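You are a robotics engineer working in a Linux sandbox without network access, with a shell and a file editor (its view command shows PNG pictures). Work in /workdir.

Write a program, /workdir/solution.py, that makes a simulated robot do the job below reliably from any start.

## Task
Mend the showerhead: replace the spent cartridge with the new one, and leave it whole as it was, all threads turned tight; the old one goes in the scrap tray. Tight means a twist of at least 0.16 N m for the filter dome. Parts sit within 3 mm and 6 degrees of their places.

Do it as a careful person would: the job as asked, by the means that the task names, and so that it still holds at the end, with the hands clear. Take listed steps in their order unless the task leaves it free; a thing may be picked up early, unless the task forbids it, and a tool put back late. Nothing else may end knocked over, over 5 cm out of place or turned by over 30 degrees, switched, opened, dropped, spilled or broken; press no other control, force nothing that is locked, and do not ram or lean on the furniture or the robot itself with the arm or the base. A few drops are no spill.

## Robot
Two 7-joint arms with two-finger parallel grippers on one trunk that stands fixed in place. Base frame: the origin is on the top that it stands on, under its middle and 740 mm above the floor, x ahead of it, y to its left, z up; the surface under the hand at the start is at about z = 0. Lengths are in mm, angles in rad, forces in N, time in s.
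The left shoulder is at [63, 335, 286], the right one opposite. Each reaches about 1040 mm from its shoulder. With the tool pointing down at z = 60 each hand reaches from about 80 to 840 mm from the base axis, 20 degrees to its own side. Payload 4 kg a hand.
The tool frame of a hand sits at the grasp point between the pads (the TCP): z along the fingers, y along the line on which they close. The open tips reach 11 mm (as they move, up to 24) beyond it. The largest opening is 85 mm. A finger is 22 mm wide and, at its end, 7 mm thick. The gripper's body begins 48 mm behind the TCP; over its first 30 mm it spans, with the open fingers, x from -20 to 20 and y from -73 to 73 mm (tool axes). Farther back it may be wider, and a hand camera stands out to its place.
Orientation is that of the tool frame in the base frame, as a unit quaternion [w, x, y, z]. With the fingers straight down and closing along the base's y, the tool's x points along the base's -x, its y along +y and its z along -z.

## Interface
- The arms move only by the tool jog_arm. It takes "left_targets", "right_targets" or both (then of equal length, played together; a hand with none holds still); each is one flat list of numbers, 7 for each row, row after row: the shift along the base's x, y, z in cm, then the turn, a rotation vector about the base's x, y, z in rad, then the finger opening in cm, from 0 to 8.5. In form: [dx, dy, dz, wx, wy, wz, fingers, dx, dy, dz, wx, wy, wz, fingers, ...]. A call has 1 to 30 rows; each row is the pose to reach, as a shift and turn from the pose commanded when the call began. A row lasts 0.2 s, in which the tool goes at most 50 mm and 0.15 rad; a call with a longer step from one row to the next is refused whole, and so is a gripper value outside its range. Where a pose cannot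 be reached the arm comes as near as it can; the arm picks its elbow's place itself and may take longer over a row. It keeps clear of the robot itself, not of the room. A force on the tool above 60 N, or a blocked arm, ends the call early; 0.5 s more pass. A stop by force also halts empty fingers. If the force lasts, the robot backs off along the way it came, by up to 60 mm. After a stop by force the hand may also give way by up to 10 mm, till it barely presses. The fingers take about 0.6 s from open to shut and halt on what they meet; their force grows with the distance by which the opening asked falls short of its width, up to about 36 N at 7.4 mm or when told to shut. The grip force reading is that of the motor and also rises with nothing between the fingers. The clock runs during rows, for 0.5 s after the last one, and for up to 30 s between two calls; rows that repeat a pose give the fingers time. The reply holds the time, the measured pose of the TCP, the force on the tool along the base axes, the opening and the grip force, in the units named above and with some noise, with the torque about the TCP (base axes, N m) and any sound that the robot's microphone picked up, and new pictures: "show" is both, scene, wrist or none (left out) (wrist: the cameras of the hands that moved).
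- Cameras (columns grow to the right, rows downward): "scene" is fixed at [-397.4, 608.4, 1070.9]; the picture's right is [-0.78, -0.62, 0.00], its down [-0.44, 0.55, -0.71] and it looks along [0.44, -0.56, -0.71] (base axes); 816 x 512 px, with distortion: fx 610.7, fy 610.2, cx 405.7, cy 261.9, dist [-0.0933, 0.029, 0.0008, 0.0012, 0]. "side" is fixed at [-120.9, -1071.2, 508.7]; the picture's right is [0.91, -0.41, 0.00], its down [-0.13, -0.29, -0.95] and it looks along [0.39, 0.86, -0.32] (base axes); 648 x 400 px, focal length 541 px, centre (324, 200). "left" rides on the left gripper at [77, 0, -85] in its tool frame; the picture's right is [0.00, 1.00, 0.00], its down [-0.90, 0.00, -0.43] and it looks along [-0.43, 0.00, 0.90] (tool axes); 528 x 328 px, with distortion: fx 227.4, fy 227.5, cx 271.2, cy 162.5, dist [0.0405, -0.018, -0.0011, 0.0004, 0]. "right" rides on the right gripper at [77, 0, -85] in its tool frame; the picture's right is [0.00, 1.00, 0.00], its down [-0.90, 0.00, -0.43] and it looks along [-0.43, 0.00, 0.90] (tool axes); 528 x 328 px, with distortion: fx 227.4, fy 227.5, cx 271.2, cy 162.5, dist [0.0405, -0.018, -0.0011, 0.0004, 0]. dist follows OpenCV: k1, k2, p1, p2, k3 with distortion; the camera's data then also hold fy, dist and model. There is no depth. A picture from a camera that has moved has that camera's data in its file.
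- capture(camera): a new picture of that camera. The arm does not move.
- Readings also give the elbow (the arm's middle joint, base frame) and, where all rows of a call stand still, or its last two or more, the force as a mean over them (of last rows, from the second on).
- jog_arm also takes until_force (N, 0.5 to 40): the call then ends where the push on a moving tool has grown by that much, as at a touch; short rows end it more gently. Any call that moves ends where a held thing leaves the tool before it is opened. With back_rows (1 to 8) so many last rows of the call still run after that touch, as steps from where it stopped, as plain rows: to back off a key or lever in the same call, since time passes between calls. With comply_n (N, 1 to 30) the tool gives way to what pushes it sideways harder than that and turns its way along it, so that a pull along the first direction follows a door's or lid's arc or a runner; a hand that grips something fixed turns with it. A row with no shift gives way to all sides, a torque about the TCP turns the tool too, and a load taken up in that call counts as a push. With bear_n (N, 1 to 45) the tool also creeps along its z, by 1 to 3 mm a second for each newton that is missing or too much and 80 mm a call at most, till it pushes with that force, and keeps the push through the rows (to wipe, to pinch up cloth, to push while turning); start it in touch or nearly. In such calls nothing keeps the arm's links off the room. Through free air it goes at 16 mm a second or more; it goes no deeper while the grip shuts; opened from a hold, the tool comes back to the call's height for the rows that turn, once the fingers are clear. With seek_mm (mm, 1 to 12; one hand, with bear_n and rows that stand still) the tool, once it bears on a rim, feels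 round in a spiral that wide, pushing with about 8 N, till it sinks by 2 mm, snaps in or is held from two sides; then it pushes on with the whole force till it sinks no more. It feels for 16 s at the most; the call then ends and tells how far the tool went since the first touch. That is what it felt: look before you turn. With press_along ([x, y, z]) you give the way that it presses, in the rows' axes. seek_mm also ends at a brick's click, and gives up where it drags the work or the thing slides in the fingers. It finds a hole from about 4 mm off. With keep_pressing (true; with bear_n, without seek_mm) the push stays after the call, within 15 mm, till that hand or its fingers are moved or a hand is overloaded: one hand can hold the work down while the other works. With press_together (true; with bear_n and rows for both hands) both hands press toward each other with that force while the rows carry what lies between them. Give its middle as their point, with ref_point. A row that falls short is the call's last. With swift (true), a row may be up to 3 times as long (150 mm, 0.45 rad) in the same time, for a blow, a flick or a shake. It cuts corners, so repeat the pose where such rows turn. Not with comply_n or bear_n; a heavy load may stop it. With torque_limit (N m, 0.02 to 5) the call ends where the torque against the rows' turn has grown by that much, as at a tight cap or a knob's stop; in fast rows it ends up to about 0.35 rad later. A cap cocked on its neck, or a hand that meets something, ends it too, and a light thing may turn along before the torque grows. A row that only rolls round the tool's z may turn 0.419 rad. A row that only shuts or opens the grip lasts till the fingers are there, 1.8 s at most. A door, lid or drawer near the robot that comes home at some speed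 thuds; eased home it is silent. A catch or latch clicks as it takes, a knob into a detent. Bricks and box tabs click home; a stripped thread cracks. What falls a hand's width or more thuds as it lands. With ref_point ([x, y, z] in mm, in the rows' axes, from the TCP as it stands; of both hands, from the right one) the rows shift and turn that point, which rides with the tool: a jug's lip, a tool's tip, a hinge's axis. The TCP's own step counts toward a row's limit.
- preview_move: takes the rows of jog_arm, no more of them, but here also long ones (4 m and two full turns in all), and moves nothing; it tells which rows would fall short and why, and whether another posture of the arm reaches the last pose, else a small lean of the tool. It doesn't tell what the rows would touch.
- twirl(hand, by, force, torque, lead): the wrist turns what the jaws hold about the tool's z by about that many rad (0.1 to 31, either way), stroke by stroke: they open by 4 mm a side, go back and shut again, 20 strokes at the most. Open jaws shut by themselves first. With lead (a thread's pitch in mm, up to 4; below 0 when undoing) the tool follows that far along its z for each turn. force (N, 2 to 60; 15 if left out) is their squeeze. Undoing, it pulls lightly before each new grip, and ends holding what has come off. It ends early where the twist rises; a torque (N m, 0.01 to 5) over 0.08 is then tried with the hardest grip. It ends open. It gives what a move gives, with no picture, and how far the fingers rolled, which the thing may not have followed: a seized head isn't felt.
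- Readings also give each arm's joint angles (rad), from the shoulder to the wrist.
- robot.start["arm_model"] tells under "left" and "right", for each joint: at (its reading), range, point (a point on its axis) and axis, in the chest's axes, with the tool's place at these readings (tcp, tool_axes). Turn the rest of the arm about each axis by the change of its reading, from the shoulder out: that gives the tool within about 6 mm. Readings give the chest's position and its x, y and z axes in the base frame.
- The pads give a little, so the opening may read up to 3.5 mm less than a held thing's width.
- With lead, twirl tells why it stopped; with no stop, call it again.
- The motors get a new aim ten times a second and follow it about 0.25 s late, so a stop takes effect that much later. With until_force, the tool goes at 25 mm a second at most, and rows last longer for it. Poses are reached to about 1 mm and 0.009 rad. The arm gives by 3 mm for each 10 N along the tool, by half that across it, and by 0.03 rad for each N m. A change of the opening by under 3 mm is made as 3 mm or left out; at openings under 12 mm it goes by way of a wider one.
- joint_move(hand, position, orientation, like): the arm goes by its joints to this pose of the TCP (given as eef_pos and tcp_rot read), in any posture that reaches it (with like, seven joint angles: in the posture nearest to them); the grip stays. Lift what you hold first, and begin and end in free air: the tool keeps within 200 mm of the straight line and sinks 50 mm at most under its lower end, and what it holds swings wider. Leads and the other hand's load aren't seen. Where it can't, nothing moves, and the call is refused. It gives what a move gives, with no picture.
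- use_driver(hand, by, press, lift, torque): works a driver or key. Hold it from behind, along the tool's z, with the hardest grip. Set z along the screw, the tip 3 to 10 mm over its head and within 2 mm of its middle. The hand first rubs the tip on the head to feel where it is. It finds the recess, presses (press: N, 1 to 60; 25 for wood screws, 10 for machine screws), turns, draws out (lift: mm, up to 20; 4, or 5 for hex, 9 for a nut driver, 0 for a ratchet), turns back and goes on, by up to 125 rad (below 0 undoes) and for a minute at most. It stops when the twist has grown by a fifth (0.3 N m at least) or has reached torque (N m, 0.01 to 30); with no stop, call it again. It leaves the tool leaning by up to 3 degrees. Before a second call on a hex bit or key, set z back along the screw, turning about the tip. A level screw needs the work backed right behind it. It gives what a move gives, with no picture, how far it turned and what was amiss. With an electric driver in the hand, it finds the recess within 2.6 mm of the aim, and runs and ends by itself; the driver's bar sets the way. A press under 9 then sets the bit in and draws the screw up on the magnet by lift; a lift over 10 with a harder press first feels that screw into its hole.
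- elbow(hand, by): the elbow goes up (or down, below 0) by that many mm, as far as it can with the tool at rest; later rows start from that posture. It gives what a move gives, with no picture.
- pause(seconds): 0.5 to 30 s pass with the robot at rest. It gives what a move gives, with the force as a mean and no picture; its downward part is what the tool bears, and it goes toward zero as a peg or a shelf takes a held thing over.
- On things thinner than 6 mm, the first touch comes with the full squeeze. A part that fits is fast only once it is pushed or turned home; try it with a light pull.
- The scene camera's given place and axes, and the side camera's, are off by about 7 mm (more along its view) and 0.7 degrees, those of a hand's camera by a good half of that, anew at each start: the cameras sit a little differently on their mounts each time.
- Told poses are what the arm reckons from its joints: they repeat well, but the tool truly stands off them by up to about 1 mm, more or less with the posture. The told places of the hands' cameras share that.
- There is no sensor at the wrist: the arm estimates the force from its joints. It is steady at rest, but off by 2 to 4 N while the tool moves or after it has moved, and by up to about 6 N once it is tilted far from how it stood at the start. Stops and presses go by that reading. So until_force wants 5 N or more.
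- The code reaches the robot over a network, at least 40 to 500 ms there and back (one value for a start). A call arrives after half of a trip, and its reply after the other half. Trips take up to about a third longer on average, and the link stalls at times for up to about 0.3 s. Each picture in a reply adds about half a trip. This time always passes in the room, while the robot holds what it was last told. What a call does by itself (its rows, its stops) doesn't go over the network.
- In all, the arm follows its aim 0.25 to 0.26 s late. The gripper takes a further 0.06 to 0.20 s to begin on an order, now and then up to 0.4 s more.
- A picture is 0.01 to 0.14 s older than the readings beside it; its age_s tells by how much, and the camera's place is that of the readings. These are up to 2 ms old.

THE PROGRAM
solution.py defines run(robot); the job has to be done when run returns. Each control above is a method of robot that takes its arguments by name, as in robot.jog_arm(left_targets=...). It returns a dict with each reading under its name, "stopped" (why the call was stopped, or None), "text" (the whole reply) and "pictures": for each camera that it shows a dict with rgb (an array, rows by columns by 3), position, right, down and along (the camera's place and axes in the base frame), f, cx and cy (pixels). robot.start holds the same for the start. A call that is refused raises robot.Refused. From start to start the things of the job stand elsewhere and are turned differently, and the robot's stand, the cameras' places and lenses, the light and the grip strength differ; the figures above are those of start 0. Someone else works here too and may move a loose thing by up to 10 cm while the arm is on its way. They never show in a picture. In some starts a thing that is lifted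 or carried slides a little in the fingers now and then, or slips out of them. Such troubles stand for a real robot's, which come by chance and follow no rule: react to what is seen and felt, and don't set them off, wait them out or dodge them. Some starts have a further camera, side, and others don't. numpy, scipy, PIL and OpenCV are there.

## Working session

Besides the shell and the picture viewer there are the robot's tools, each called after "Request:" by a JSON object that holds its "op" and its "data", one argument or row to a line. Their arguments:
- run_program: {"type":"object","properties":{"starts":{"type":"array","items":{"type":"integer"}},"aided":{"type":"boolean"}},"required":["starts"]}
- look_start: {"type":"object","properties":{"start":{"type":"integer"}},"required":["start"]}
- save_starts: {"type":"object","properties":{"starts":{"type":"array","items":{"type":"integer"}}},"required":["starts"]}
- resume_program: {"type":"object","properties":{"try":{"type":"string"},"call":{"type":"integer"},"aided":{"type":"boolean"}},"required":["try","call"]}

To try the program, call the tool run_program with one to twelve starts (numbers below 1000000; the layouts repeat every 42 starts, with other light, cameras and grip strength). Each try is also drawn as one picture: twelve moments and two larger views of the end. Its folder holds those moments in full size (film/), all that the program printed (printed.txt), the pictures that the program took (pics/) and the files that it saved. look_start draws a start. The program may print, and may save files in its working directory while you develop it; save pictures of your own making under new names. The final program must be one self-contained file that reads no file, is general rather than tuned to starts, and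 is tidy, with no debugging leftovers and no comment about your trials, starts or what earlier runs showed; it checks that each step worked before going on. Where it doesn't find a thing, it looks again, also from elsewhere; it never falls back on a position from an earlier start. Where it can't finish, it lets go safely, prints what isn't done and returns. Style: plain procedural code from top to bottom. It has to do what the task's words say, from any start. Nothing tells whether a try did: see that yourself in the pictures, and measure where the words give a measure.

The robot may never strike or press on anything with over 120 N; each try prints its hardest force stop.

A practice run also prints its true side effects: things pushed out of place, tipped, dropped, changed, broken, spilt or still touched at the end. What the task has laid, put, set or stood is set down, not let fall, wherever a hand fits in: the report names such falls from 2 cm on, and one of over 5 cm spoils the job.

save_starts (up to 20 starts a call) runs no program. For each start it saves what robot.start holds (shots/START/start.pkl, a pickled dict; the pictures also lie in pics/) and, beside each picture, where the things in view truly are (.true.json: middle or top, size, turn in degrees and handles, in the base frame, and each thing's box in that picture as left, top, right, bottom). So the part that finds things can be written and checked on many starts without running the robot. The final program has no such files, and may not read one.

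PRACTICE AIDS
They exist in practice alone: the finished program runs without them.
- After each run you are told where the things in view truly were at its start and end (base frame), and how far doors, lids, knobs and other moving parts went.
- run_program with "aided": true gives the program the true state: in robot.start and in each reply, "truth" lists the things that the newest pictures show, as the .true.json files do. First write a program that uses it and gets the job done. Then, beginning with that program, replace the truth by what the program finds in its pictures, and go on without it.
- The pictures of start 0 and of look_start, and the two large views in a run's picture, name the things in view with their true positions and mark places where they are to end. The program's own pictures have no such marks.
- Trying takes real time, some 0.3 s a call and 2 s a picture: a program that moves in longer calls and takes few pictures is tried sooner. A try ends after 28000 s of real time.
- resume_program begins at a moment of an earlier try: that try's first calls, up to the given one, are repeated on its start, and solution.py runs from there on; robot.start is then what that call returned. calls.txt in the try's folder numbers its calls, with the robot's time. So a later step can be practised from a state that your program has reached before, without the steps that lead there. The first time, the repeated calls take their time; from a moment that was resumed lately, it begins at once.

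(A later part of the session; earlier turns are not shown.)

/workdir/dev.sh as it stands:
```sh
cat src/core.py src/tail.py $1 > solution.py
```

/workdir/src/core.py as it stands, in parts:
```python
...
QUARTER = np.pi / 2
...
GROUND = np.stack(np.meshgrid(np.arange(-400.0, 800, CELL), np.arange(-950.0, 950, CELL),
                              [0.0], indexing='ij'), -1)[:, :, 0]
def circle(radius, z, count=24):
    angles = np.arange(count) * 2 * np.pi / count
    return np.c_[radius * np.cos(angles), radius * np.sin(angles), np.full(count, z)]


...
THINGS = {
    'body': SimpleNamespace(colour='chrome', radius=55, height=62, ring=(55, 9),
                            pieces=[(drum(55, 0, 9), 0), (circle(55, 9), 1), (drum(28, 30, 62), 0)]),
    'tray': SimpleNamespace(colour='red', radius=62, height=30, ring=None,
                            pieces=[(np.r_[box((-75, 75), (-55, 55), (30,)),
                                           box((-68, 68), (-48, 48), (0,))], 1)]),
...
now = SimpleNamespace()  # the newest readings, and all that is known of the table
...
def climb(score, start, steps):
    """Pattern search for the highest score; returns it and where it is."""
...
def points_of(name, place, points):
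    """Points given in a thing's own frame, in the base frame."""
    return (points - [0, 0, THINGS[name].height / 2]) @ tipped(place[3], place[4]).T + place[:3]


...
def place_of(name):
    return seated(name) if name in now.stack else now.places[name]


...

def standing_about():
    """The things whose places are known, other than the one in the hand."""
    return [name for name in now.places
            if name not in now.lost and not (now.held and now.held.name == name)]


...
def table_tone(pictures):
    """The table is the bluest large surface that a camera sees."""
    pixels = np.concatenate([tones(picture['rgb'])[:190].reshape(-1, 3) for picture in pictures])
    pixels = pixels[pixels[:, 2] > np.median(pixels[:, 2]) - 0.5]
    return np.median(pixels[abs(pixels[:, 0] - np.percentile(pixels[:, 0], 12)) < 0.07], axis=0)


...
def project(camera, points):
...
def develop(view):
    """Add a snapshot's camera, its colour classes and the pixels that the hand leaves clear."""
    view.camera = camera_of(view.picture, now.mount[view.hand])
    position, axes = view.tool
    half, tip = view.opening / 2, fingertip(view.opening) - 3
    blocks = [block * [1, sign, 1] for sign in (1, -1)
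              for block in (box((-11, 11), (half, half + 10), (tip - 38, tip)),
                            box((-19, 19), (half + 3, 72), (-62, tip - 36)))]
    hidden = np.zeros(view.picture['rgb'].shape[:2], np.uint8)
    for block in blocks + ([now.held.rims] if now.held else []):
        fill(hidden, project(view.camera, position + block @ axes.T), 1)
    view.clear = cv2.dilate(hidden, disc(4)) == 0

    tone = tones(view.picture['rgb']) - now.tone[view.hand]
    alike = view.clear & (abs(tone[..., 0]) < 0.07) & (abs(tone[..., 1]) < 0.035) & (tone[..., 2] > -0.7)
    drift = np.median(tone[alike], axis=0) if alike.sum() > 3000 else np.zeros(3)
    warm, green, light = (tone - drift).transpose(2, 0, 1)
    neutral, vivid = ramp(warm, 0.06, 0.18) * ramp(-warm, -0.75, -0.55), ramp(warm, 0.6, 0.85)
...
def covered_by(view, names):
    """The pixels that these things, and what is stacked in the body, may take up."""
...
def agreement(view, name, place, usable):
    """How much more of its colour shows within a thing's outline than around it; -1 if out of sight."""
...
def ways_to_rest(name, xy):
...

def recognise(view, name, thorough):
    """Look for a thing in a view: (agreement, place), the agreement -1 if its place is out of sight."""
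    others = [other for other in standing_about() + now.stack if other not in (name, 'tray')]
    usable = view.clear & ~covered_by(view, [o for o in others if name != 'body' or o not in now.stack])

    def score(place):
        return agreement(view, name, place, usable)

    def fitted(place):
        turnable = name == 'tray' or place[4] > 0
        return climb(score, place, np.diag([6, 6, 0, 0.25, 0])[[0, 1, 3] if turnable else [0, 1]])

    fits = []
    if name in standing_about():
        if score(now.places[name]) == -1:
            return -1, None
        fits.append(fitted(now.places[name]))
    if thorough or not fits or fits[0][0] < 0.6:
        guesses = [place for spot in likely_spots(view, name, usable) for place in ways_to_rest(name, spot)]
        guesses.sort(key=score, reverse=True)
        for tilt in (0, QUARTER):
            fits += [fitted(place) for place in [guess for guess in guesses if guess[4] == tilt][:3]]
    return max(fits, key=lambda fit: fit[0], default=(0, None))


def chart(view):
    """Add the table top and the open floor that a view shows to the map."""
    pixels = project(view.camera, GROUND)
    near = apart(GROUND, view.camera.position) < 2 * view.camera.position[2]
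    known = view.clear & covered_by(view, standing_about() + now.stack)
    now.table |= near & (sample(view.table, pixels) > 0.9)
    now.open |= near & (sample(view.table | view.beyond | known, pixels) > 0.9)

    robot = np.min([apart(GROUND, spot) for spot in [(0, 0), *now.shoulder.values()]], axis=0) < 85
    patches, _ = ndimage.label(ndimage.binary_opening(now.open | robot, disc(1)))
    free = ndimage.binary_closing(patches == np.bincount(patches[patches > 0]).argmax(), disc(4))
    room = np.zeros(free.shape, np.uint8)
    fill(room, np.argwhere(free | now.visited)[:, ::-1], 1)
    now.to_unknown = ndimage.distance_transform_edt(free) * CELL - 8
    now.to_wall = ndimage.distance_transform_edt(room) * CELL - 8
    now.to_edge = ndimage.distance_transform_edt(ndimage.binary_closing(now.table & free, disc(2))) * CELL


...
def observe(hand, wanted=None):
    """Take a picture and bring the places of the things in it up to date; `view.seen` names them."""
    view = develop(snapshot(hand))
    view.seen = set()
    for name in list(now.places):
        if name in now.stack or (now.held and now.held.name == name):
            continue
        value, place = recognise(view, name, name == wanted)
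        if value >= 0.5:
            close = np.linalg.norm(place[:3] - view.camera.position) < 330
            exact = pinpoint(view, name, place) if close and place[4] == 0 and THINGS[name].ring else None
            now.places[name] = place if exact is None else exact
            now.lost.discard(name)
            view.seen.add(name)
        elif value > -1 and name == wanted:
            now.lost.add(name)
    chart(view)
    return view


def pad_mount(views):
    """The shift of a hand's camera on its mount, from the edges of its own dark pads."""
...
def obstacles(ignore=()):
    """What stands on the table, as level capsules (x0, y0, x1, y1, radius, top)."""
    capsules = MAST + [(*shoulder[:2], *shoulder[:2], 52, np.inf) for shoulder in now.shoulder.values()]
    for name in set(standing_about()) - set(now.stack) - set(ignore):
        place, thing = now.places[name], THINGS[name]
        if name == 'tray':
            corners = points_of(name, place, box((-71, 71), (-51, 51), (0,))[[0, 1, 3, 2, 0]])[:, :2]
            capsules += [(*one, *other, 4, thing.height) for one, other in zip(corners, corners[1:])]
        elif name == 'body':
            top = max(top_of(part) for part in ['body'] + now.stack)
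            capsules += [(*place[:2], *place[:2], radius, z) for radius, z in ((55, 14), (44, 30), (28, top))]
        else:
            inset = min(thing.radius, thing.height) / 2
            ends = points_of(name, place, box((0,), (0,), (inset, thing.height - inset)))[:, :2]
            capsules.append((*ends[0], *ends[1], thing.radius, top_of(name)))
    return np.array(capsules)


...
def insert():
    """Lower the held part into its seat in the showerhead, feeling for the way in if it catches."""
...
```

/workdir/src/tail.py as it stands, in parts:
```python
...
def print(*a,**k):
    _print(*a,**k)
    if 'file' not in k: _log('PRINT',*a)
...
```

```bash
cd /workdir && sed -n 860,1320p src/core.py; cat src/tail.py
```

```text
        views += [develop(view) for view in own]
    for name in ('tray', 'body', 'new'):
        value, place = max((recognise(view, name, True) for view in views), key=lambda fit: fit[0])
        now.places[name] = place if value >= 0.5 else resting(name, (200, 0))
        if value < 0.5:
            now.lost.add(name)
    for view in views:
        chart(view)


def search(name):
    """Look for a lost thing from above where it last was, and then farther and farther round."""
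    last = now.places[name][:3] * [1, 1, 0]
    spots = np.r_[[last] * 2, last + circle(180, 0, 4), last + circle(400, 0, 8)]
    used = []
    for spot in spots[on_map(now.to_wall, spots) > 0]:
        for hand in sorted(HANDS, key=lambda hand: hand in now.parked):
            stances = np.concatenate([aimed(hand, [spot], HEADINGS, lean, np.array([0, 0, 260]))
                                      for lean in (0, -0.4, 0.4, -0.7)])
            repeats = sum(4 * (np.cos(stances[:, 3] - heading) > 0) for heading in used[-1:])
            stance = first_workable(hand, ranked(hand, stances, 0, hand_shape(WIDE), costs=repeats), 0)
            if stance is not None:
                now.opening[hand] = WIDE
                travel(hand, stance)
                used.append(stance[3])
                view = observe(hand, name)
                if name in view.seen or notice_seated(view, name):
                    return
                break
    raise Impasse(f'the {name} is nowhere to be seen')


def shows_seated(view, name):
    """Whether a view shows a part sitting squarely in the showerhead."""
    thing, place = THINGS[name], seated(name)
    radius, z = {'dome': (4, 83), 'cap': (19.3, 14)}.get(name, (14, 56))
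    pixels = project(view.camera, points_of(name, place, circle(radius, z)))
    colour = view.darkness > 0.6 if name == 'dome' else view.colour[thing.colour]
    if sample(colour, pixels).mean() < 0.5:
        return False
    exact = pinpoint(view, name, place)
    return exact is not None and apart(exact, place) < 4.5


def notice_seated(view, name):
    """Take note if a lost part has dropped into its seat in the showerhead."""
    room_for = {'spent': [], 'new': [], 'cap': now.stack[:1], 'dome': now.stack[:2]}
    if room_for.get(name) == now.stack and 'body' in view.seen and shows_seated(view, name):
        now.stack.append(name)
        now.lost.discard(name)
    return name in now.stack


# ---------------------------------------------------------------- taking and putting

def close_on(hand, name):
    diameter = 2 * THINGS[name].radius
    set_fingers(hand, diameter - 9)
    if abs(width(hand) - diameter) > 4:
        raise Mishap(f'the fingers did not close on the {name}')


def come_down(hand, stance):
    """Lower the open hand round a part, in two stages so that the second mends the first."""
    for stage in (stance + 12 * UP, stance):
        if glide(hand, [stage], step=5, touch=10):
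            raise Mishap('the hand met something on its way down')


def take(name, move):
    """Carry out a planned grasp. Tells whether the part is in the hand; if not, it is to be planned anew."""
    hand, grasp = move.hand, move.grasp.copy()
    anchor = 'body' if name in now.stack else name
    now.opening[hand] = min(2 * THINGS[name].radius + 22, WIDE)
    planned = place_of(name).copy()
    travel(hand, grasp + move.rise * UP)
    view = observe(hand, anchor)
    if anchor not in view.seen or (name in now.stack and not shows_seated(view, name)):
        now.lost.add(name if anchor in view.seen else anchor)
        if anchor in view.seen:
            now.places[name] = seated(name)
            now.stack.remove(name)
        return False
    place = place_of(name).copy()
    if apart(place, planned) > 8 or place[4] != planned[4] or abs(wrapped(place[3] - planned[3])) * place[4] > 0.25:
        return False
    grasp[:2] += place[:2] - planned[:2]
    come_down(hand, grasp)
    if anchor not in observe(hand).seen or apart(place_of(name), place) > 4:
        raise Mishap(f'the {name} is no longer between the fingers')
    close_on(hand, name)
    now.held = hold_for(name, place, stance_of(hand))
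    now.held.hand, now.held.leeway, now.held.pitch = hand, 18, move.pitch
    now.held.rims[:, 1] -= now.held.middle[1]
    now.held.middle[1] = 0
    if name in now.stack:
        draw_out(hand, name)
    else:
        glide(hand, [stance_of(hand) + 24 * UP], step=12)
    return True


def draw_out(hand, name):
    """Lift the gripped part straight out of the showerhead, making sure that the body stays down."""
    start, body = stance_of(hand), now.places['body'].copy()
    now.stack.remove(name)
    now.places[name] = seated(name)
    glide(hand, [start + 12 * UP], step=6)
    exact = pinpoint(develop(snapshot(hand)), 'body', body)
    if exact is None or apart(exact, body) > 3.5:
        glide(hand, [start - 2 * UP], step=2, touch=6)
        now.held = None
        now.stack.append(name)
        now.still_to_undo = np.pi
        raise Mishap(f'the body came up with the {name}')
    now.places['body'] = exact
    glide(hand, [start + (THINGS[name].entry - THINGS[name].seat + 24) * UP], step=20)


def let_go(hand):
    """Open the fingers and rise clear of the part."""
    name, middle, tilt = now.held.name, held_place(), abs(now.held.tilt - abs(now.held.pitch))
    stance = stance_of(hand)
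    axis = attitude(stance) @ (now.held.rims[24:] - now.held.rims[:24]).mean(0)
    now.places[name] = np.r_[middle, np.arctan2(axis[1], axis[0]) if tilt else 0, tilt]
    now.held = None
    set_fingers(hand, 2 * THINGS[name].radius + 16)
    glide(hand, [np.r_[stance[:2], max(top_of(name) + 33, stance[2] + 45), stance[3:]]], step=20)
    set_fingers(hand, WIDE)


def carry_over(goal):
    """Carry the held part over its goal, looking again on arrival; returns the stance that puts it there."""
    hand, name = now.held.hand, now.held.name
    rise = THINGS[name].entry - THINGS[name].seat + 26 if goal == 'body' else 55 if goal == 'tray' else 26
    ignore = [goal][:goal == 'body']
    for _ in range(4):
        release = first_workable(hand, releases(hand, now.held, now.held.pitch, targets_at(name, goal), ignore), rise)
        if release is None:
            break
        before = now.places.get(goal, release).copy()
        travel(hand, release + rise * UP)
        view = observe(hand, goal)
        if goal in now.lost or (goal == 'body' and goal not in view.seen):
            break
        shift = now.places.get(goal, release)[:2] - before[:2]
        clear = least_height(release[None], hand_shape(width(hand), now.held), 2, ignore)[0] < release[2] + 20
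        if clear and np.linalg.norm(shift) < 8:
            return release + np.r_[shift, 0, 0, 0], view
    raise Mishap(f'found no way to put the {name} on the {goal}')


def set_down(goal):
    """Stand the held part on the table or in the tray."""
    hand, name = now.held.hand, now.held.name
    release, _ = carry_over(goal)
    if not (glide(hand, [release + 24 * UP], step=5, touch=6) or glide(hand, [release - 6 * UP], step=2.5, touch=6)):
        raise Mishap(f'the {name} did not come to rest')
    if stance_of(hand)[2] > release[2] + 22:
        raise Mishap(f'the {name} came down on something')
    now.held.middle += (stance_of(hand)[2] - release[2]) * -tool_pose(hand)[1][2]
    let_go(hand)
    if name not in observe(hand, name).seen:
        now.lost.add(name)


def slide_in_fingers(view):
    """How far the upright part in an upright hand has slid down since it was taken."""
    name, (position, axes) = now.held.name, view.tool
    radius, z = (27, 45) if name == 'dome' else THINGS[name].ring
    slides = np.arange(-3.0, 25)
    middle = position + axes @ now.held.middle
    rings = [[points_of(name, np.r_[middle, 0, 0] - slide * UP, circle(radius + offset, z, 48))
              for slide in slides] for offset in (-1, 1)]
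    inner, outer = sample(view.warmth, project(view.camera, np.array(rings)))
    return max(slides[np.clip(inner - outer, -30, 30).mean(1).argmax()], 0)


def insert():
    """Lower the held part into its seat in the showerhead, feeling for the way in if it catches."""
    hand, name = now.held.hand, now.held.name
    release, view = carry_over('body')
    release = release + slide_in_fingers(view) * UP
    entry = release + (THINGS[name].entry - THINGS[name].seat) * UP
    for above in (12, 4):
        if stance_of(hand)[2] > entry[2] + above + 2 and glide(hand, [entry + above * UP], step=4, touch=6):
            break
    exact = pinpoint(develop(snapshot(hand)), 'body', now.places['body'])
    if exact is None or apart(exact, now.places['body']) > 2.5:
        raise Mishap('the body is no longer under the hand')
    glide(hand, [release - 5 * UP], step=3, touch=6)
    for _ in range(3):
        if stance_of(hand)[2] < release[2] + 3:
            break
        stand_still(hand, 3, bear_n=8, seek_mm=5)
        glide(hand, [np.r_[stance_of(hand)[:2], release[2] - 5, release[3:]]], step=2, touch=6)
    if abs(stance_of(hand)[2] - release[2]) > (8 if name == 'dome' else 4):
        raise Mishap(f'the {name} does not go into its seat')
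    let_go(hand)
    now.lost.add(name)
    now.stack.append(name)
    view = observe(hand, 'body')
    if 'body' in view.seen and not shows_seated(view, name):
        now.stack.remove(name)
        raise Mishap(f'the {name} does not sit in its seat')
    now.lost.discard(name)


def recover():
    """After a mishap: put down what is held, open the fingers and rise."""
    for _ in range(2):
        if now.held:
            hand = now.held.hand
            try:
                stance = stance_of(hand)
                clear = least_height(stance[None], hand_shape(width(hand), now.held), 2)[0] + 6
                glide(hand, [np.r_[stance[:2], np.clip(clear, stance[2], stance[2] + 90), stance[3:]]], step=15)
                set_down('table')
            except Mishap as trouble:
                print(trouble)
    if now.held:
        hand = now.held.hand
        glide(hand, [stance_of(hand) - held_place()[2] * UP], step=3, touch=6)
        now.lost.add(now.held.name)
        let_go(hand)
    act('pause', seconds=1.5)
    for hand in set(HANDS) - now.parked:
        set_fingers(hand, max(width(hand), now.opening[hand]) + 20)
        stance = stance_of(hand)
        lifts = stance + np.arange(0, max(175 - stance[2], 1), 5)[:, None] * UP
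        glide(hand, [lifts[np.isfinite(posture(hand, lifts)[1]) | (lifts[:, 2] < 100) | (lifts[:, 2] == stance[2])][-1]])


def persist(what, step, *arguments):
    """Repeat a step until it reports that its work is done, recovering from mishaps on the way."""
    shaken = False
    for _ in range(16):
        try:
            if shaken:
                recover()
            shaken = False
            if step(*arguments):
                return
        except Mishap as trouble:
            print(trouble)
            shaken = True
    raise Impasse(f'could not {what}')


def bring(name, goal):
    """One move of a part toward its goal ('table', 'tray' or 'body'). Tells whether it was there already."""
    for needed in ('body', name, goal):
        if needed in now.lost:
            search(needed)
    if name in now.stack:
        if goal == 'body':
            return True
    elif goal == 'table' or (goal == 'tray' and in_tray(now.places[name])):
        return True
    if name == 'dome' and name in now.stack and now.still_to_undo > 0:
        unscrew()
    choose_worker()
    move = plan_move(name, goal) or (plan_move(name, 'table') if goal != 'table' else None)
    if move is None:
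        raise Mishap(f'no hand can take the {name} where it is')
    if take(name, move):
        if move.goal == 'body':
            insert()
        else:
            set_down(move.goal)
    return False


# ---------------------------------------------------------------- the dome's thread

def turning_room(hand):
    """The middle stance and half the angle of the widest clear turn of a hand round the dome, and its cost."""
    body = now.places['body']
    rolls = np.arange(-2.4, 2.41, 0.1)
    stances = np.array([(*body[:2], 135 - PALM, azimuth(hand, body) + roll, 0) for roll in rolls])
    strain = np.maximum(posture(hand, stances)[1], posture(hand, stances + 80 * UP)[1])
    clear = np.isfinite(strain) & (least_height(stances, hand_shape(76), 8, ['body']) < stances[:, 2])
    halves = np.minimum(ndimage.distance_transform_edt(np.r_[0, clear, 0])[1:-1] - 1, 15) * 0.1
    costs = np.where(halves >= 0.2, strain + 2 / np.maximum(halves, 0.1), np.inf)
    best = costs.argmin()
    return stances[best], halves[best], costs[best]


def choose_worker():
    """Settle on the hand that works upright over the showerhead, and measure its camera's mount."""
    if now.worker is None or np.isinf(turning_room(now.worker)[2]):
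        now.worker = min(HANDS, key=lambda hand: turning_room(hand)[2])
    hand = now.worker
    if hand in now.measured:
        return
    views = []
    for share, rise in ((0, 80), (-1, 80), (1, 80), (0, 170)):
        middle, half, cost = turning_room(hand)
        if np.isinf(cost):
            raise Impasse('no hand can stand upright over the showerhead')
        stance = middle + [0, 0, rise, share * half, 0]
        if share or rise == 80 or np.isfinite(posture(hand, stance[None])[1][0]):
            make_way_for(hand)
            now.opening[hand] = WIDE
            travel(hand, stance)
            views.append(observe(hand, 'body'))
            if 'body' not in views[-1].seen:
                raise Mishap('the body is not where it was')
    rings = [('body', 0)] + [('dome', 52)] * (now.tight_top is None)
    if not fit_mount(views, rings):
        raise Mishap('the views of the body do not agree')
    now.measured.add(hand)


def straddle():
    """Bring the open working hand over the dome; returns the headings between which it can turn there."""
    for _ in range(4):
        if 'body' in now.lost:
            search('body')
        choose_worker()
        hand = now.worker
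        make_way_for(hand)
        middle, half, _ = turning_room(hand)
        now.opening[hand] = 76
        travel(hand, middle + 80 * UP)
        if 'body' in observe(hand, 'body').seen and apart(now.places['body'], middle) < 8:
            middle[:2] = now.places['body'][:2]
            ends = []
            for sign in (-1, 1):
                reach = [turn for turn in np.arange(half, -half, -0.3)]
                ends.append(next((middle[3] + sign * turn for turn in reach if previews_well(
                    hand, [middle + [0, 0, 80, sign * turn, 0], middle + [0, 0, 0, sign * turn, 0]])), None))
            if None in ends or ends[1] - ends[0] < 0.3:
                raise Mishap('there is no room to turn the dome')
            return ends
    raise Mishap('the body does not stay put')


def roll_to(hand, heading, rate, **options):
    """Turn the hand about its own axis; returns why it stopped early, if it did."""
    turn = heading - stance_of(hand)[3]
    count = min(int(abs(turn) / rate) + 1, 30)
    rows = [[0, 0, 0, 0, 0, turn * row / count, now.opening[hand] / 10] for row in range(1, count + 1)]
    return act('jog_arm', **{hand + '_targets': np.ravel(rows).tolist()}, **options)


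def grip_dome(heading):
    """Rest the palm on the dome with this heading and close on it; returns the height of its top."""
    hand = now.worker
    roll_to(hand, heading, 0.4)
    over = np.r_[now.places['body'][:2], 135 - PALM, heading, 0]
    if stance_of(hand)[2] > over[2] + 30:
        come_down(hand, over + 18 * UP)
    if not glide(hand, [over - 5 * UP], step=3, touch=6):
        raise Mishap('the dome is not under the palm')
    top = stance_of(hand)[2] + PALM
    close_on(hand, 'dome')
    return top


def ungrip_dome():
    hand = now.worker
    stance = stance_of(hand)
    now.places['body'][:2] = stance[:2]
    set_fingers(hand, 76)
    glide(hand, [stance + 16 * UP], step=8)


def unscrew():
    """Turn the dome loose, stroke by stroke, pressing the body on the table meanwhile."""
    low, high = straddle()
    while now.still_to_undo > 0:
        top = grip_dome(low)
        if now.tight_top is None:
            now.tight_top = top
        start = stance_of(now.worker)[3]
        stand_still(now.worker, 5, bear_n=PRESS, keep_pressing=True)
        roll_to(now.worker, min(high, low + now.still_to_undo + 0.2), 0.15, bear_n=PRESS)
        turned = stance_of(now.worker)[3] - start
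        ungrip_dome()
        if turned < 0.1:
            raise Mishap('the hand cannot turn the dome')
        now.still_to_undo -= turned


def twist():
    """The steady twist with which the hand is tightening the dome."""
    act('pause', seconds=0.7)
    return now.reading[now.worker + '_moment'][2]


def tighten():
    """Screw the dome down to its seat and pull it tight. Tells whether the twist and its height say so."""
    persist('put the dome back', bring, 'dome', 'body')
    low, high = straddle()
    hand, turned = now.worker, 0
    while turned < 2 * THREAD_TURN:
        gap = grip_dome(high) - now.tight_top
        start = stance_of(hand)[3]
        if gap > THREAD_RISE + 2.5:
            stand_still(hand, 3, bear_n=8, seek_mm=4)
        stand_still(hand, 5, bear_n=PRESS, keep_pressing=True)
        stopped = roll_to(hand, low, 0.12, bear_n=PRESS, torque_limit=0.22)
        turned += max(start - stance_of(hand)[3], 0.5)
        ungrip_dome()
        if stopped:
            gap = grip_dome((low + 2 * high) / 3) - now.tight_top
            stand_still(hand, 6, bear_n=PRESS + 6, keep_pressing=True)
            slack = twist()
            roll_to(hand, stance_of(hand)[3] - 0.3, 0.015, bear_n=PRESS + 6, torque_limit=0.42, keep_pressing=True)
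            reached = now.reading[hand + '_moment'][2] - slack
            ungrip_dome()
            if reached > TIGHT and gap < 1.5:
                return True
    return False


# ---------------------------------------------------------------- the job

def run(robot):
    start = robot.start
    vars(now).update(
        robot=robot, reading=start, opening=dict.fromkeys(HANDS, WIDE), parked=set(), worker=None, held=None,
        shoulder={hand: np.add(start['chest position'], start['arm_model'][hand]['point'][0]) * [1, 1, 0]
                  + [0, 0, start['chest position'][2]] for hand in HANDS},
        tone={}, mount={}, measured=set(), places={}, lost=set(), stack=['spent', 'cap', 'dome'],
        still_to_undo=THREAD_TURN + 1.5, tight_top=None,
        **{layer: np.zeros(GROUND.shape[:2], bool) for layer in ('table', 'open', 'visited')})
    steps = [('take the dome off', bring, 'dome', 'table'),
             ('take the strainer cap off', bring, 'cap', 'table'),
             ('put the spent cartridge in the scrap tray', bring, 'spent', 'tray'),
             ('put the new cartridge in', bring, 'new', 'body'),
             ('put the strainer cap back', bring, 'cap', 'body'),
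             ('screw the dome on tight', tighten)]
    try:
        survey()
        for name in sorted(now.lost):
            search(name)
        while steps:
            persist(*steps[0])
            steps.pop(0)
    except (Mishap, Impasse) as trouble:
        print(f'Stopped: {trouble}. Not done: ' + '; '.join(step[0] for step in steps))
    try:
        recover()
        for hand in set(HANDS) - now.parked:
            park(hand)
    except Mishap as trouble:
        print(trouble)
    if not steps:
        print('The showerhead is mended.')


# ================================================================ development logging only
import pickle as _pk, time as _time, traceback as _tb
np.set_printoptions(suppress=True, precision=2, linewidth=200)
_LOG=[]; _F=None
_TN={'showerhead body':'body','new cartridge':'new','filter dome':'dome','strainer cap':'cap','spent cartridge':'spent','scrap tray':'tray'}
def _log(*a):
    global _F
    if _F is None: _F=open('log.txt','w')
    print(f"[{now.reading['time_s']:6.1f}]",*a,file=_F,flush=True)
_print=print
def print(*a,**k):
    _print(*a,**k)
    if 'file' not in k: _log('PRINT',*a)
def _copy_now():
    return _pk.loads(_pk.dumps({k:getattr(now,k,None) for k in ('places','lost','stack','held','mount','tone','worker','shoulder','opening')}))
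_act0=act
def act(control,**k):
    try: return _act0(control,**k)
    finally:
        r=now.reading; h=k.get('hand') or ('left' if 'left_targets' in k else 'right' if 'right_targets' in k else now.worker or 'left')
        n=len(k.get(h+'_targets',[]))//7
        ex=[l for l in r['text'].split('\n') if not l.startswith(('left_','right_','time_s','chest','head pan','stopped','stops so far')) and 'joints allow' not in l]
        _log(' ',control[:4],h[0],n,{a:b for a,b in k.items() if a not in('hand','position','orientation','like') and 'targets' not in a} or '',stance_of(h),'w',r[h+'_gripper_width'],'F',r[h+'_ft_force'],'Mz',r[h+'_moment'][2],(r['stopped'] or '')[:70],*[e[:130] for e in ex])
def snapshot(hand):
    r=now.robot.capture(camera=hand)
    v=SimpleNamespace(hand=hand, picture=r['pictures'][hand], tool=tool_pose(hand), opening=width(hand))
    now._truth={_TN[t['name']]:t for t in r.get('truth',[]) if t['name'] in _TN}
    _LOG.append(dict(view=dict(vars(v)),truth=now._truth,state=_copy_now(),time=now.reading['time_s']))
    return v
def _errs(names):
    o=[]
    for n in names:
        p=place_of(n); t=now._truth.get(n)
        o.append(f"{n}{p.round(1).tolist()}"+(f" err{(p[:2]-t['centre'][:2]).round(1).tolist()} tilt{t['tilt']}" if t else ''))
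    return ' '.join(o)
_obs0=observe
def observe(hand,wanted=None):
    t=_time.process_time(); v=_obs0(hand,wanted); _LOG[-1]['wanted']=wanted
    _log(f'OBS#{len(_LOG)-1}',hand[0],wanted,_errs(sorted(v.seen)),'lost',now.lost or '','stack',now.stack,f'{_time.process_time()-t:.1f}s')
    return v
def _trace(name,show=lambda r:r):
    f=globals()[name]
    def g(*a,**k):
        _log('>',name,*[x for x in a if isinstance(x,(str,float))]); t=_time.process_time()
        r=f(*a,**k); _log('<',name,show(r),f'{_time.process_time()-t:.1f}s'); return r
    globals()[name]=g
for _n in ('plan_move','take','insert','set_down','search','recover','unscrew','tighten','straddle','park','slide_in_fingers','shows_seated','grip_dome'): _trace(_n)
_trace('fit_mount',lambda r:(r,now.mount[now.worker][:3],np.degrees(now.mount[now.worker][3:]),now.places['body']))
_trace('pad_mount'); _trace('survey',lambda r:({n:p.round(1).tolist() for n,p in now.places.items()},now.lost))
_prev0=previews_well
def previews_well(hand,path):
    r=_prev0(hand,path)
    if not r: _log('  preview failed',hand,path[-1])
    return r
_run0=run
def run(robot):
    try: _run0(robot)
    except Exception: _log(_tb.format_exc()); raise
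    finally:
        for l in _LOG: l['view']['picture']=dict(l['view']['picture'],rgb=cv2.imencode('.png',l['view']['picture']['rgb'])[1])
        _pk.dump(dict(log=_LOG,maps={k:getattr(now,k,None) for k in('table','open','to_unknown','to_wall')}),open('log.pkl','wb'))
```

```bash
cd /workdir && python - <<'E'
import re
s=open('src/core.py').read()
s=s.replace('''def standing_about():
    """The things whose places are known, other than the one in the hand."""
    return [name for name in now.places
            if name not in now.lost and not (now.held and now.held.name == name)]
''','''def is_held(name):
    return now.held is not None and now.held.name == name


def standing_about():
    """The loose things whose places are known."""
    return [name for name in now.places if name not in now.lost and name not in now.stack and not is_held(name)]


def accounted_for():
    """The loose things and the parts in the showerhead, as far as their places are known."""
    loose = standing_about()
    return loose + now.stack if 'body' in loose else loose
''')
s=s.replace("others = [other for other in standing_about() + now.stack if other not in (name, 'tray')]","others = [other for other in accounted_for() if other not in (name, 'tray')]")
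s=s.replace("covered_by(view, standing_about() + now.stack)","covered_by(view, accounted_for())")
s=s.replace("if name in now.stack or (now.held and now.held.name == name):","if name in now.stack or is_held(name):")
s=s.replace("set(standing_about()) - set(now.stack) - set(ignore)","set(standing_about()) - set(ignore)")
s=s.replace("for block in blocks + ([now.held.rims] if now.held else []):","for block in blocks + ([now.held.rims] if now.held and now.held.hand == view.hand else []):")
open('src/core.py','w').write(s)
E
cat > off.py <<'E'
# offline helpers: load core as module, load logs
import sys, pickle, cv2, numpy as np, glob
from types import SimpleNamespace as NS
sys.path.insert(0,'/workdir/src')
import core as C
from core import now
np.set_printoptions(suppress=True, precision=2, linewidth=200)
def load(run):
    p=glob.glob(f'/workdir/runs/{run}/log.pkl')[0]
    d=pickle.load(open(p,'rb'))
    for l in d['log']:
        l['view']['picture']['rgb']=cv2.imdecode(l['view']['picture']['rgb'],-1)
    return d
def setup(l,d=None):
    vars(now).update(parked=set(),measured=set(),still_to_undo=0,tight_top=None,**{k:np.zeros(C.GROUND.shape[:2],bool) for k in('table','open','visited')})
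    vars(now).update(pickle.loads(pickle.dumps(l['state'])))
    if d and d['maps']['table'] is not None: vars(now).update(d['maps'])
    return NS(**l['view'])
def classes(v):
    im=np.zeros(v.clear.shape+(3,),np.float32)
    for k,c in dict(chrome=(120,120,120),white=(135,135,0),blue=(0,60,255),red=(255,0,0),brown=(150,90,0)).items(): im+=v.colour[k][...,None]*np.array(c)
    im[v.table]+=(0,50,0); im[~v.clear]=(60,0,60)
    return np.clip(im,0,255).astype(np.uint8)
def draw(v,names=None,im=None,k=1):
    im=(v.picture['rgb'] if im is None else im).copy()
    if k!=1: im=cv2.resize(im,None,fx=k,fy=k,interpolation=cv2.INTER_CUBIC)
    for n in names or C.accounted_for():
        for piece,_ in C.THINGS[n].pieces:
            px=(C.project(v.camera,C.points_of(n,C.place_of(n),piece))+.5)*k-.5
            cv2.polylines(im,[cv2.convexHull(np.round(np.clip(px,-3000,3000)*16).astype(np.int32))],True,(0,255,0),1,cv2.LINE_AA,4)
    return im
def save(name,ims,cols=2):
    h,w=ims[0].shape[:2]; ims=ims+[np.zeros_like(ims[0])]*(-len(ims)%cols)
    cv2.imwrite(f'/workdir/v/{name}.png',np.vstack([np.hstack(ims[i:i+cols]) for i in range(0,len(ims),cols)])[...,::-1])
def mapim():
    im=np.zeros(now.table.shape+(3,),np.uint8)
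    im[now.to_wall>0]=(60,60,60); im[now.to_unknown>0]=(60,60,160); im[now.table&(now.to_unknown>0)]=(160,200,160)
    for n,p in now.places.items():
        c=np.round((p[:2]-C.GROUND[0,0,:2])/C.CELL).astype(int); cv2.circle(im,(int(c[1]),int(c[0])),int(C.THINGS[n].radius/5),(255,0,0),1)
    return cv2.resize(im[::-1,::-1],None,fx=2,fy=2,interpolation=cv2.INTER_NEAREST)
E
cat > t5.py <<'E'
from off import *
import time
d=load(sys.argv[1]); L=d['log'][:6]
setup(L[0]); now.places={}; now.lost=set(); now.tone={}; now.mount={}
views=[]
for i,h in enumerate(C.HANDS):
    own=[NS(**l['view']) for l in L[3*i:3*i+3]]
    now.tone[h]=C.table_tone([v.picture for v in own]); now.mount[h]=C.pad_mount(own); print(h,now.tone[h],now.mount[h])
    views+=[C.develop(v) for v in own]
truth={}
for l in L: truth.update(l['truth'])
for name in ('tray','body','new'):
    t=time.time()
    fits=[C.recognise(v,name,True) for v in views]
    print(name,[round(f[0],2) for f in fits],time.time()-t)
    value,place=max(fits,key=lambda f:f[0]); now.places[name]=place; print(place,truth.get(name))
for v in views: C.chart(v)
save('a',[x for v in views for x in (draw(v),classes(v))],4); save('b',[mapim()],1)
E
python t5.py 020_start52
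```

```text
left [-0.14  0.    5.09] [  8.    5.2 -13.8   0.    0.    0. ]
right [-0.06 -0.01  4.98] [-0.6  3.4 -1.6  0.   0.   0. ]
tray [0.96, 0.94, 0.94, 0, 0.95, 0.88] 0.291884183883667
[260.   154.5   15.    -1.71   0.  ] {'name': 'scrap tray', 'centre': [261.0, 158.0, 15.0], 'size': [150.0, 110.0, 30.0], 'yaw': -98.0, 'tilt': 0, 'foot_top_z': [0.0, 30.0]}
body [0.25, 0.91, 0.93, 0.48, 0.86, 0.89] 0.6491258144378662
[200.75  -2.    31.     0.     0.  ] {'name': 'showerhead body', 'centre': [203.0, -2.0, 31.0], 'size': [110.0, 110.0, 62.0], 'yaw': -88.0, 'tilt': 0, 'foot_top_z': [0.0, 62.0]}
new [0.55, 0.82, 0.82, 0.49, 0.75, 0.7] 0.524918794631958
[ 174.5  -173.25   20.5    -2.16    1.57] {'name': 'new cartridge', 'centre': [177.0, -162.0, 33.0], 'size': [41.0, 41.0, 66.0], 'yaw': -9.0, 'tilt': 0, 'foot_top_z': [0.0, 66.0]}
```

View /workdir/v/a.png

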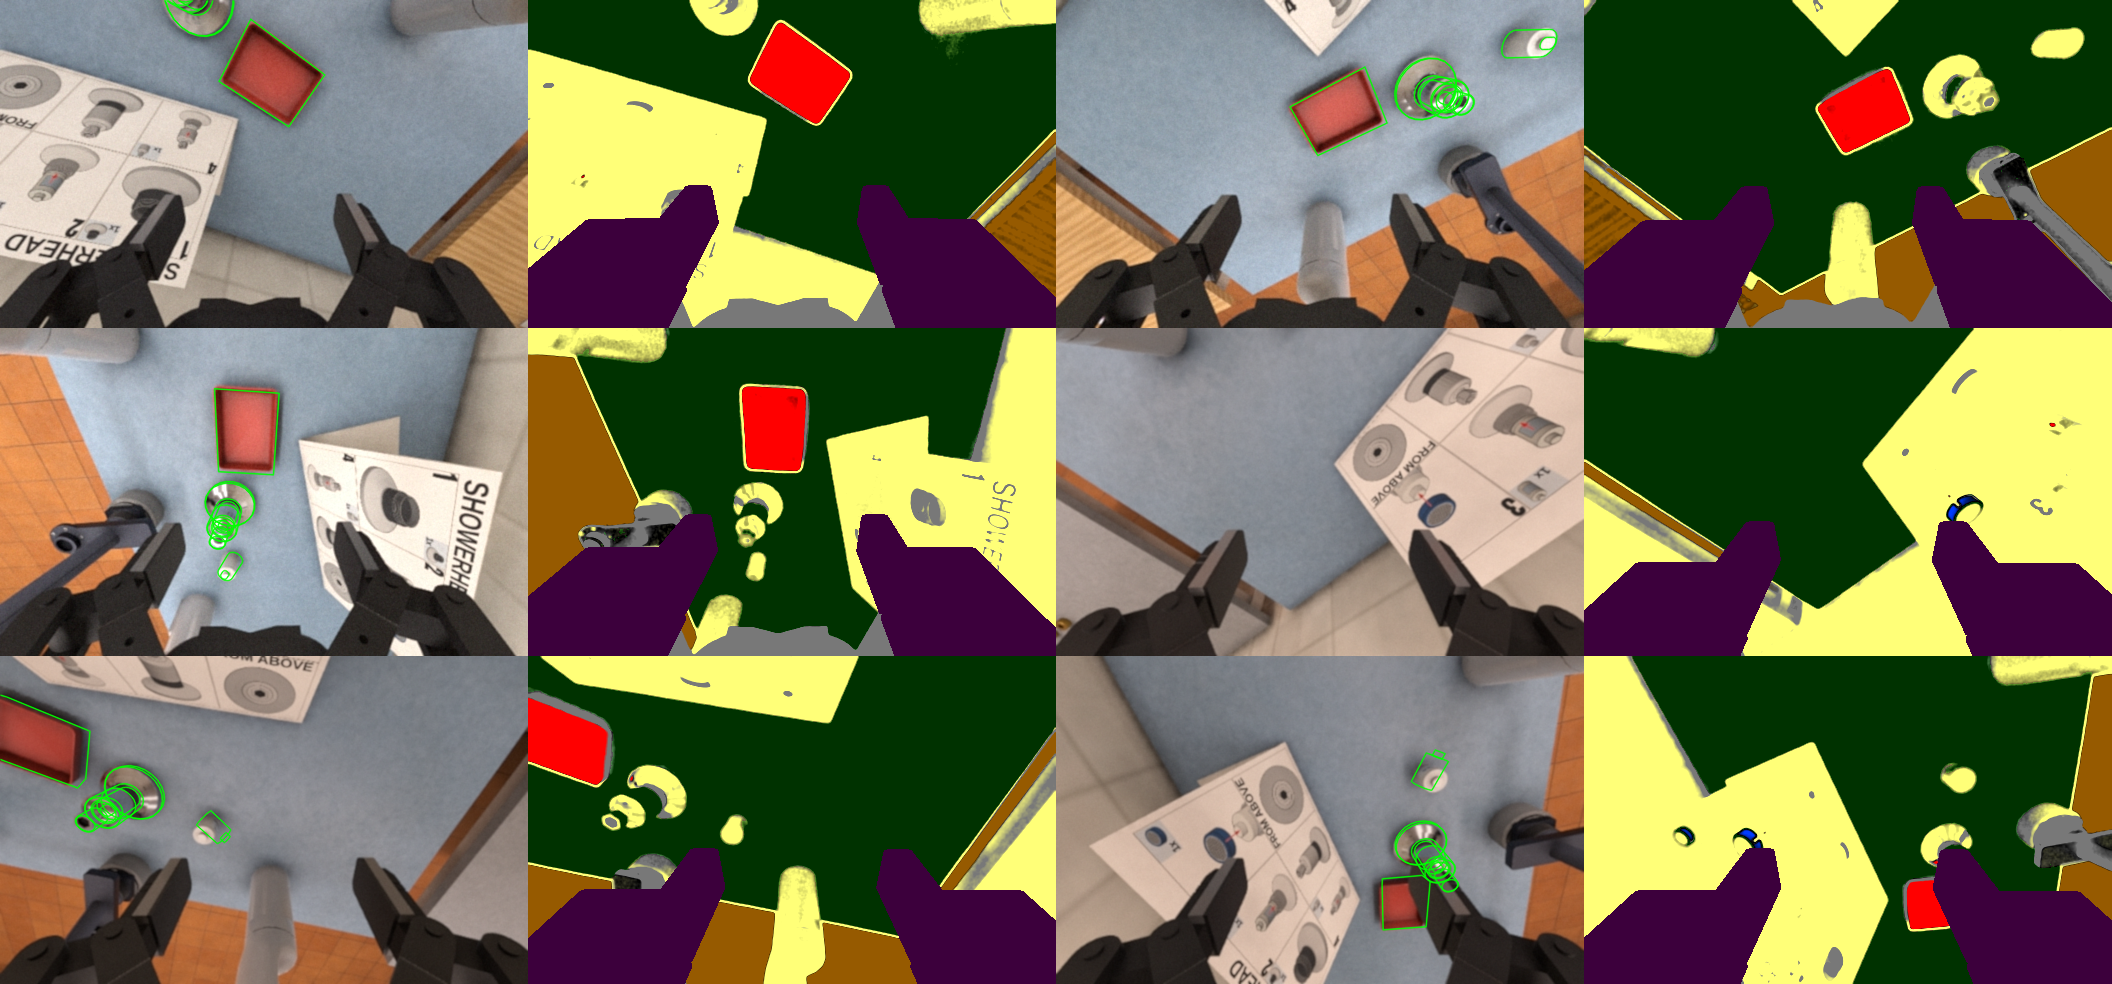

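View /workdir/v/b.png

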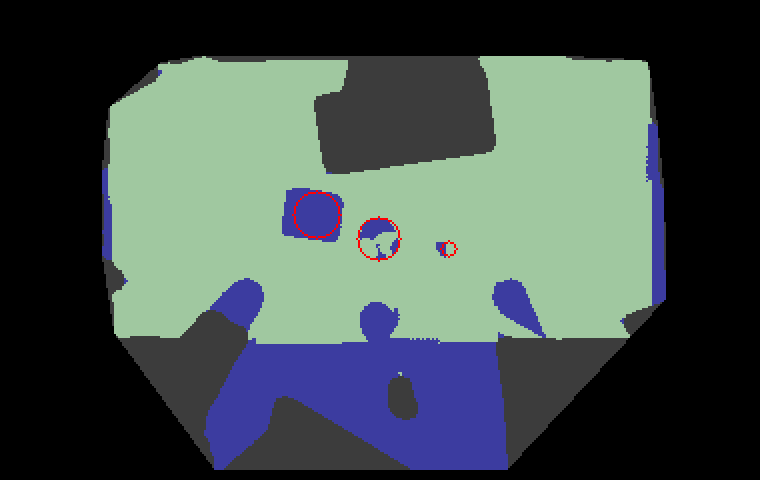

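```bash
cd /workdir && python - <<'E'
s=open('src/core.py').read()
a=s.index("def recognise(view, name, thorough):"); b=s.index("def chart(view):")
s=s[:a]+'''def recognise(views, name, thorough):
    """Look for a thing in some views: (agreement, place), the agreement -1 if its place is out of sight."""
    others = [other for other in accounted_for()
              if other not in (name, 'tray') and not (name == 'body' and other in now.stack)]
    usable = [view.clear & ~covered_by(view, others) for view in views]

    def score(place):
        values = np.array([agreement(view, name, place, mask) for view, mask in zip(views, usable)])
        return values[values > -1].mean() - 0.06 * (place[4] > 0) if values.max() > -1 else -1

    def fitted(place):
        turnable = name == 'tray' or place[4] > 0
        return climb(score, place, np.diag([6, 6, 0, 0.25, 0])[[0, 1, 3] if turnable else [0, 1]])

    fits = []
    if name in standing_about():
        if score(now.places[name]) == -1:
            return -1, None
        fits.append(fitted(now.places[name]))
    if thorough or not fits or fits[0][0] < 0.6:
        guesses = [place for view, mask in zip(views, usable)
                   for spot in likely_spots(view, name, mask) for place in ways_to_rest(name, spot)]
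        guesses.sort(key=score, reverse=True)
        for tilt in (0, QUARTER):
            fits += [fitted(place) for place in [guess for guess in guesses if guess[4] == tilt][:3]]
    return max(fits, key=lambda fit: fit[0], default=(0, None))


'''+s[b:]
s=s.replace("value, place = recognise(view, name, name == wanted)","value, place = recognise([view], name, name == wanted)")
s=s.replace("value, place = max((recognise(view, name, True) for view in views), key=lambda fit: fit[0])","value, place = recognise(views, name, True)")
open('src/core.py','w').write(s)
s=open('t5.py').read()
s=s.replace("fits=[C.recognise(v,name,True) for v in views]","fits=[C.recognise(views,name,True)]")
open('t5.py','w').write(s)
E
python t5.py 020_start52 && sh dev.sh
```

```text
left [-0.14  0.    5.09] [  8.    5.2 -13.8   0.    0.    0. ]
right [-0.06 -0.01  4.98] [-0.6  3.4 -1.6  0.   0.   0. ]
tray [np.float64(0.79)] 0.3468637466430664
[260.75 157.    15.    -1.71   0.  ] {'name': 'scrap tray', 'centre': [261.0, 158.0, 15.0], 'size': [150.0, 110.0, 30.0], 'yaw': -98.0, 'tilt': 0, 'foot_top_z': [0.0, 30.0]}
body [np.float64(0.75)] 0.8982853889465332
[204.25  -1.25  31.     0.     0.  ] {'name': 'showerhead body', 'centre': [203.0, -2.0, 31.0], 'size': [110.0, 110.0, 62.0], 'yaw': -88.0, 'tilt': 0, 'foot_top_z': [0.0, 62.0]}
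new [np.float64(0.62)] 0.8109338283538818
[ 177.25 -158.75   33.      0.      0.  ] {'name': 'new cartridge', 'centre': [177.0, -162.0, 33.0], 'size': [41.0, 41.0, 66.0], 'yaw': -9.0, 'tilt': 0, 'foot_top_z': [0.0, 66.0]}
```

Request:
{"op": "run_program", "data": {
  "starts": [52],
  "aided": true
}}

```text
start 52: the program ran to its end; ended at 3197 s after 1981 calls; force stops 0; side effects: none; picture: runs/021_start52/film.png
truly, at the start (base frame, mm): showerhead body middle [203.0, -2.0, 31.0], turned -88.0 degrees; new cartridge middle [177.0, -162.0, 33.0], turned -9.0 degrees; filter dome middle [203.0, -2.0, 94.0], turned -88.0 degrees; shower scrap top [261.0, 158.0, 4.0], turned -98.0 degrees; leaflet middle [486.0, -64.0, 133.0], turned -82.0 degrees; scrap tray middle [261.0, 158.0, 15.0], turned -98.0 degrees
truly, at the end (base frame, mm): showerhead body middle [190.0, 68.0, 31.0], turned -96.0 degrees; new cartridge middle [190.0, 68.0, 61.0], turned -18.0 degrees; filter dome middle [190.0, 68.0, 94.0], turned 6.0 degrees; spent cartridge middle [265.0, 174.0, 37.0], turned -97.0 degrees; shower scrap top [265.0, 178.0, 4.0], turned -107.0 degrees
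the dome is no longer between the fingers
the left arm fell short: out of reach
the left arm fell short: out of reach
the left arm fell short: out of reach
the left arm fell short: out of reach
The showerhead is mended.
```

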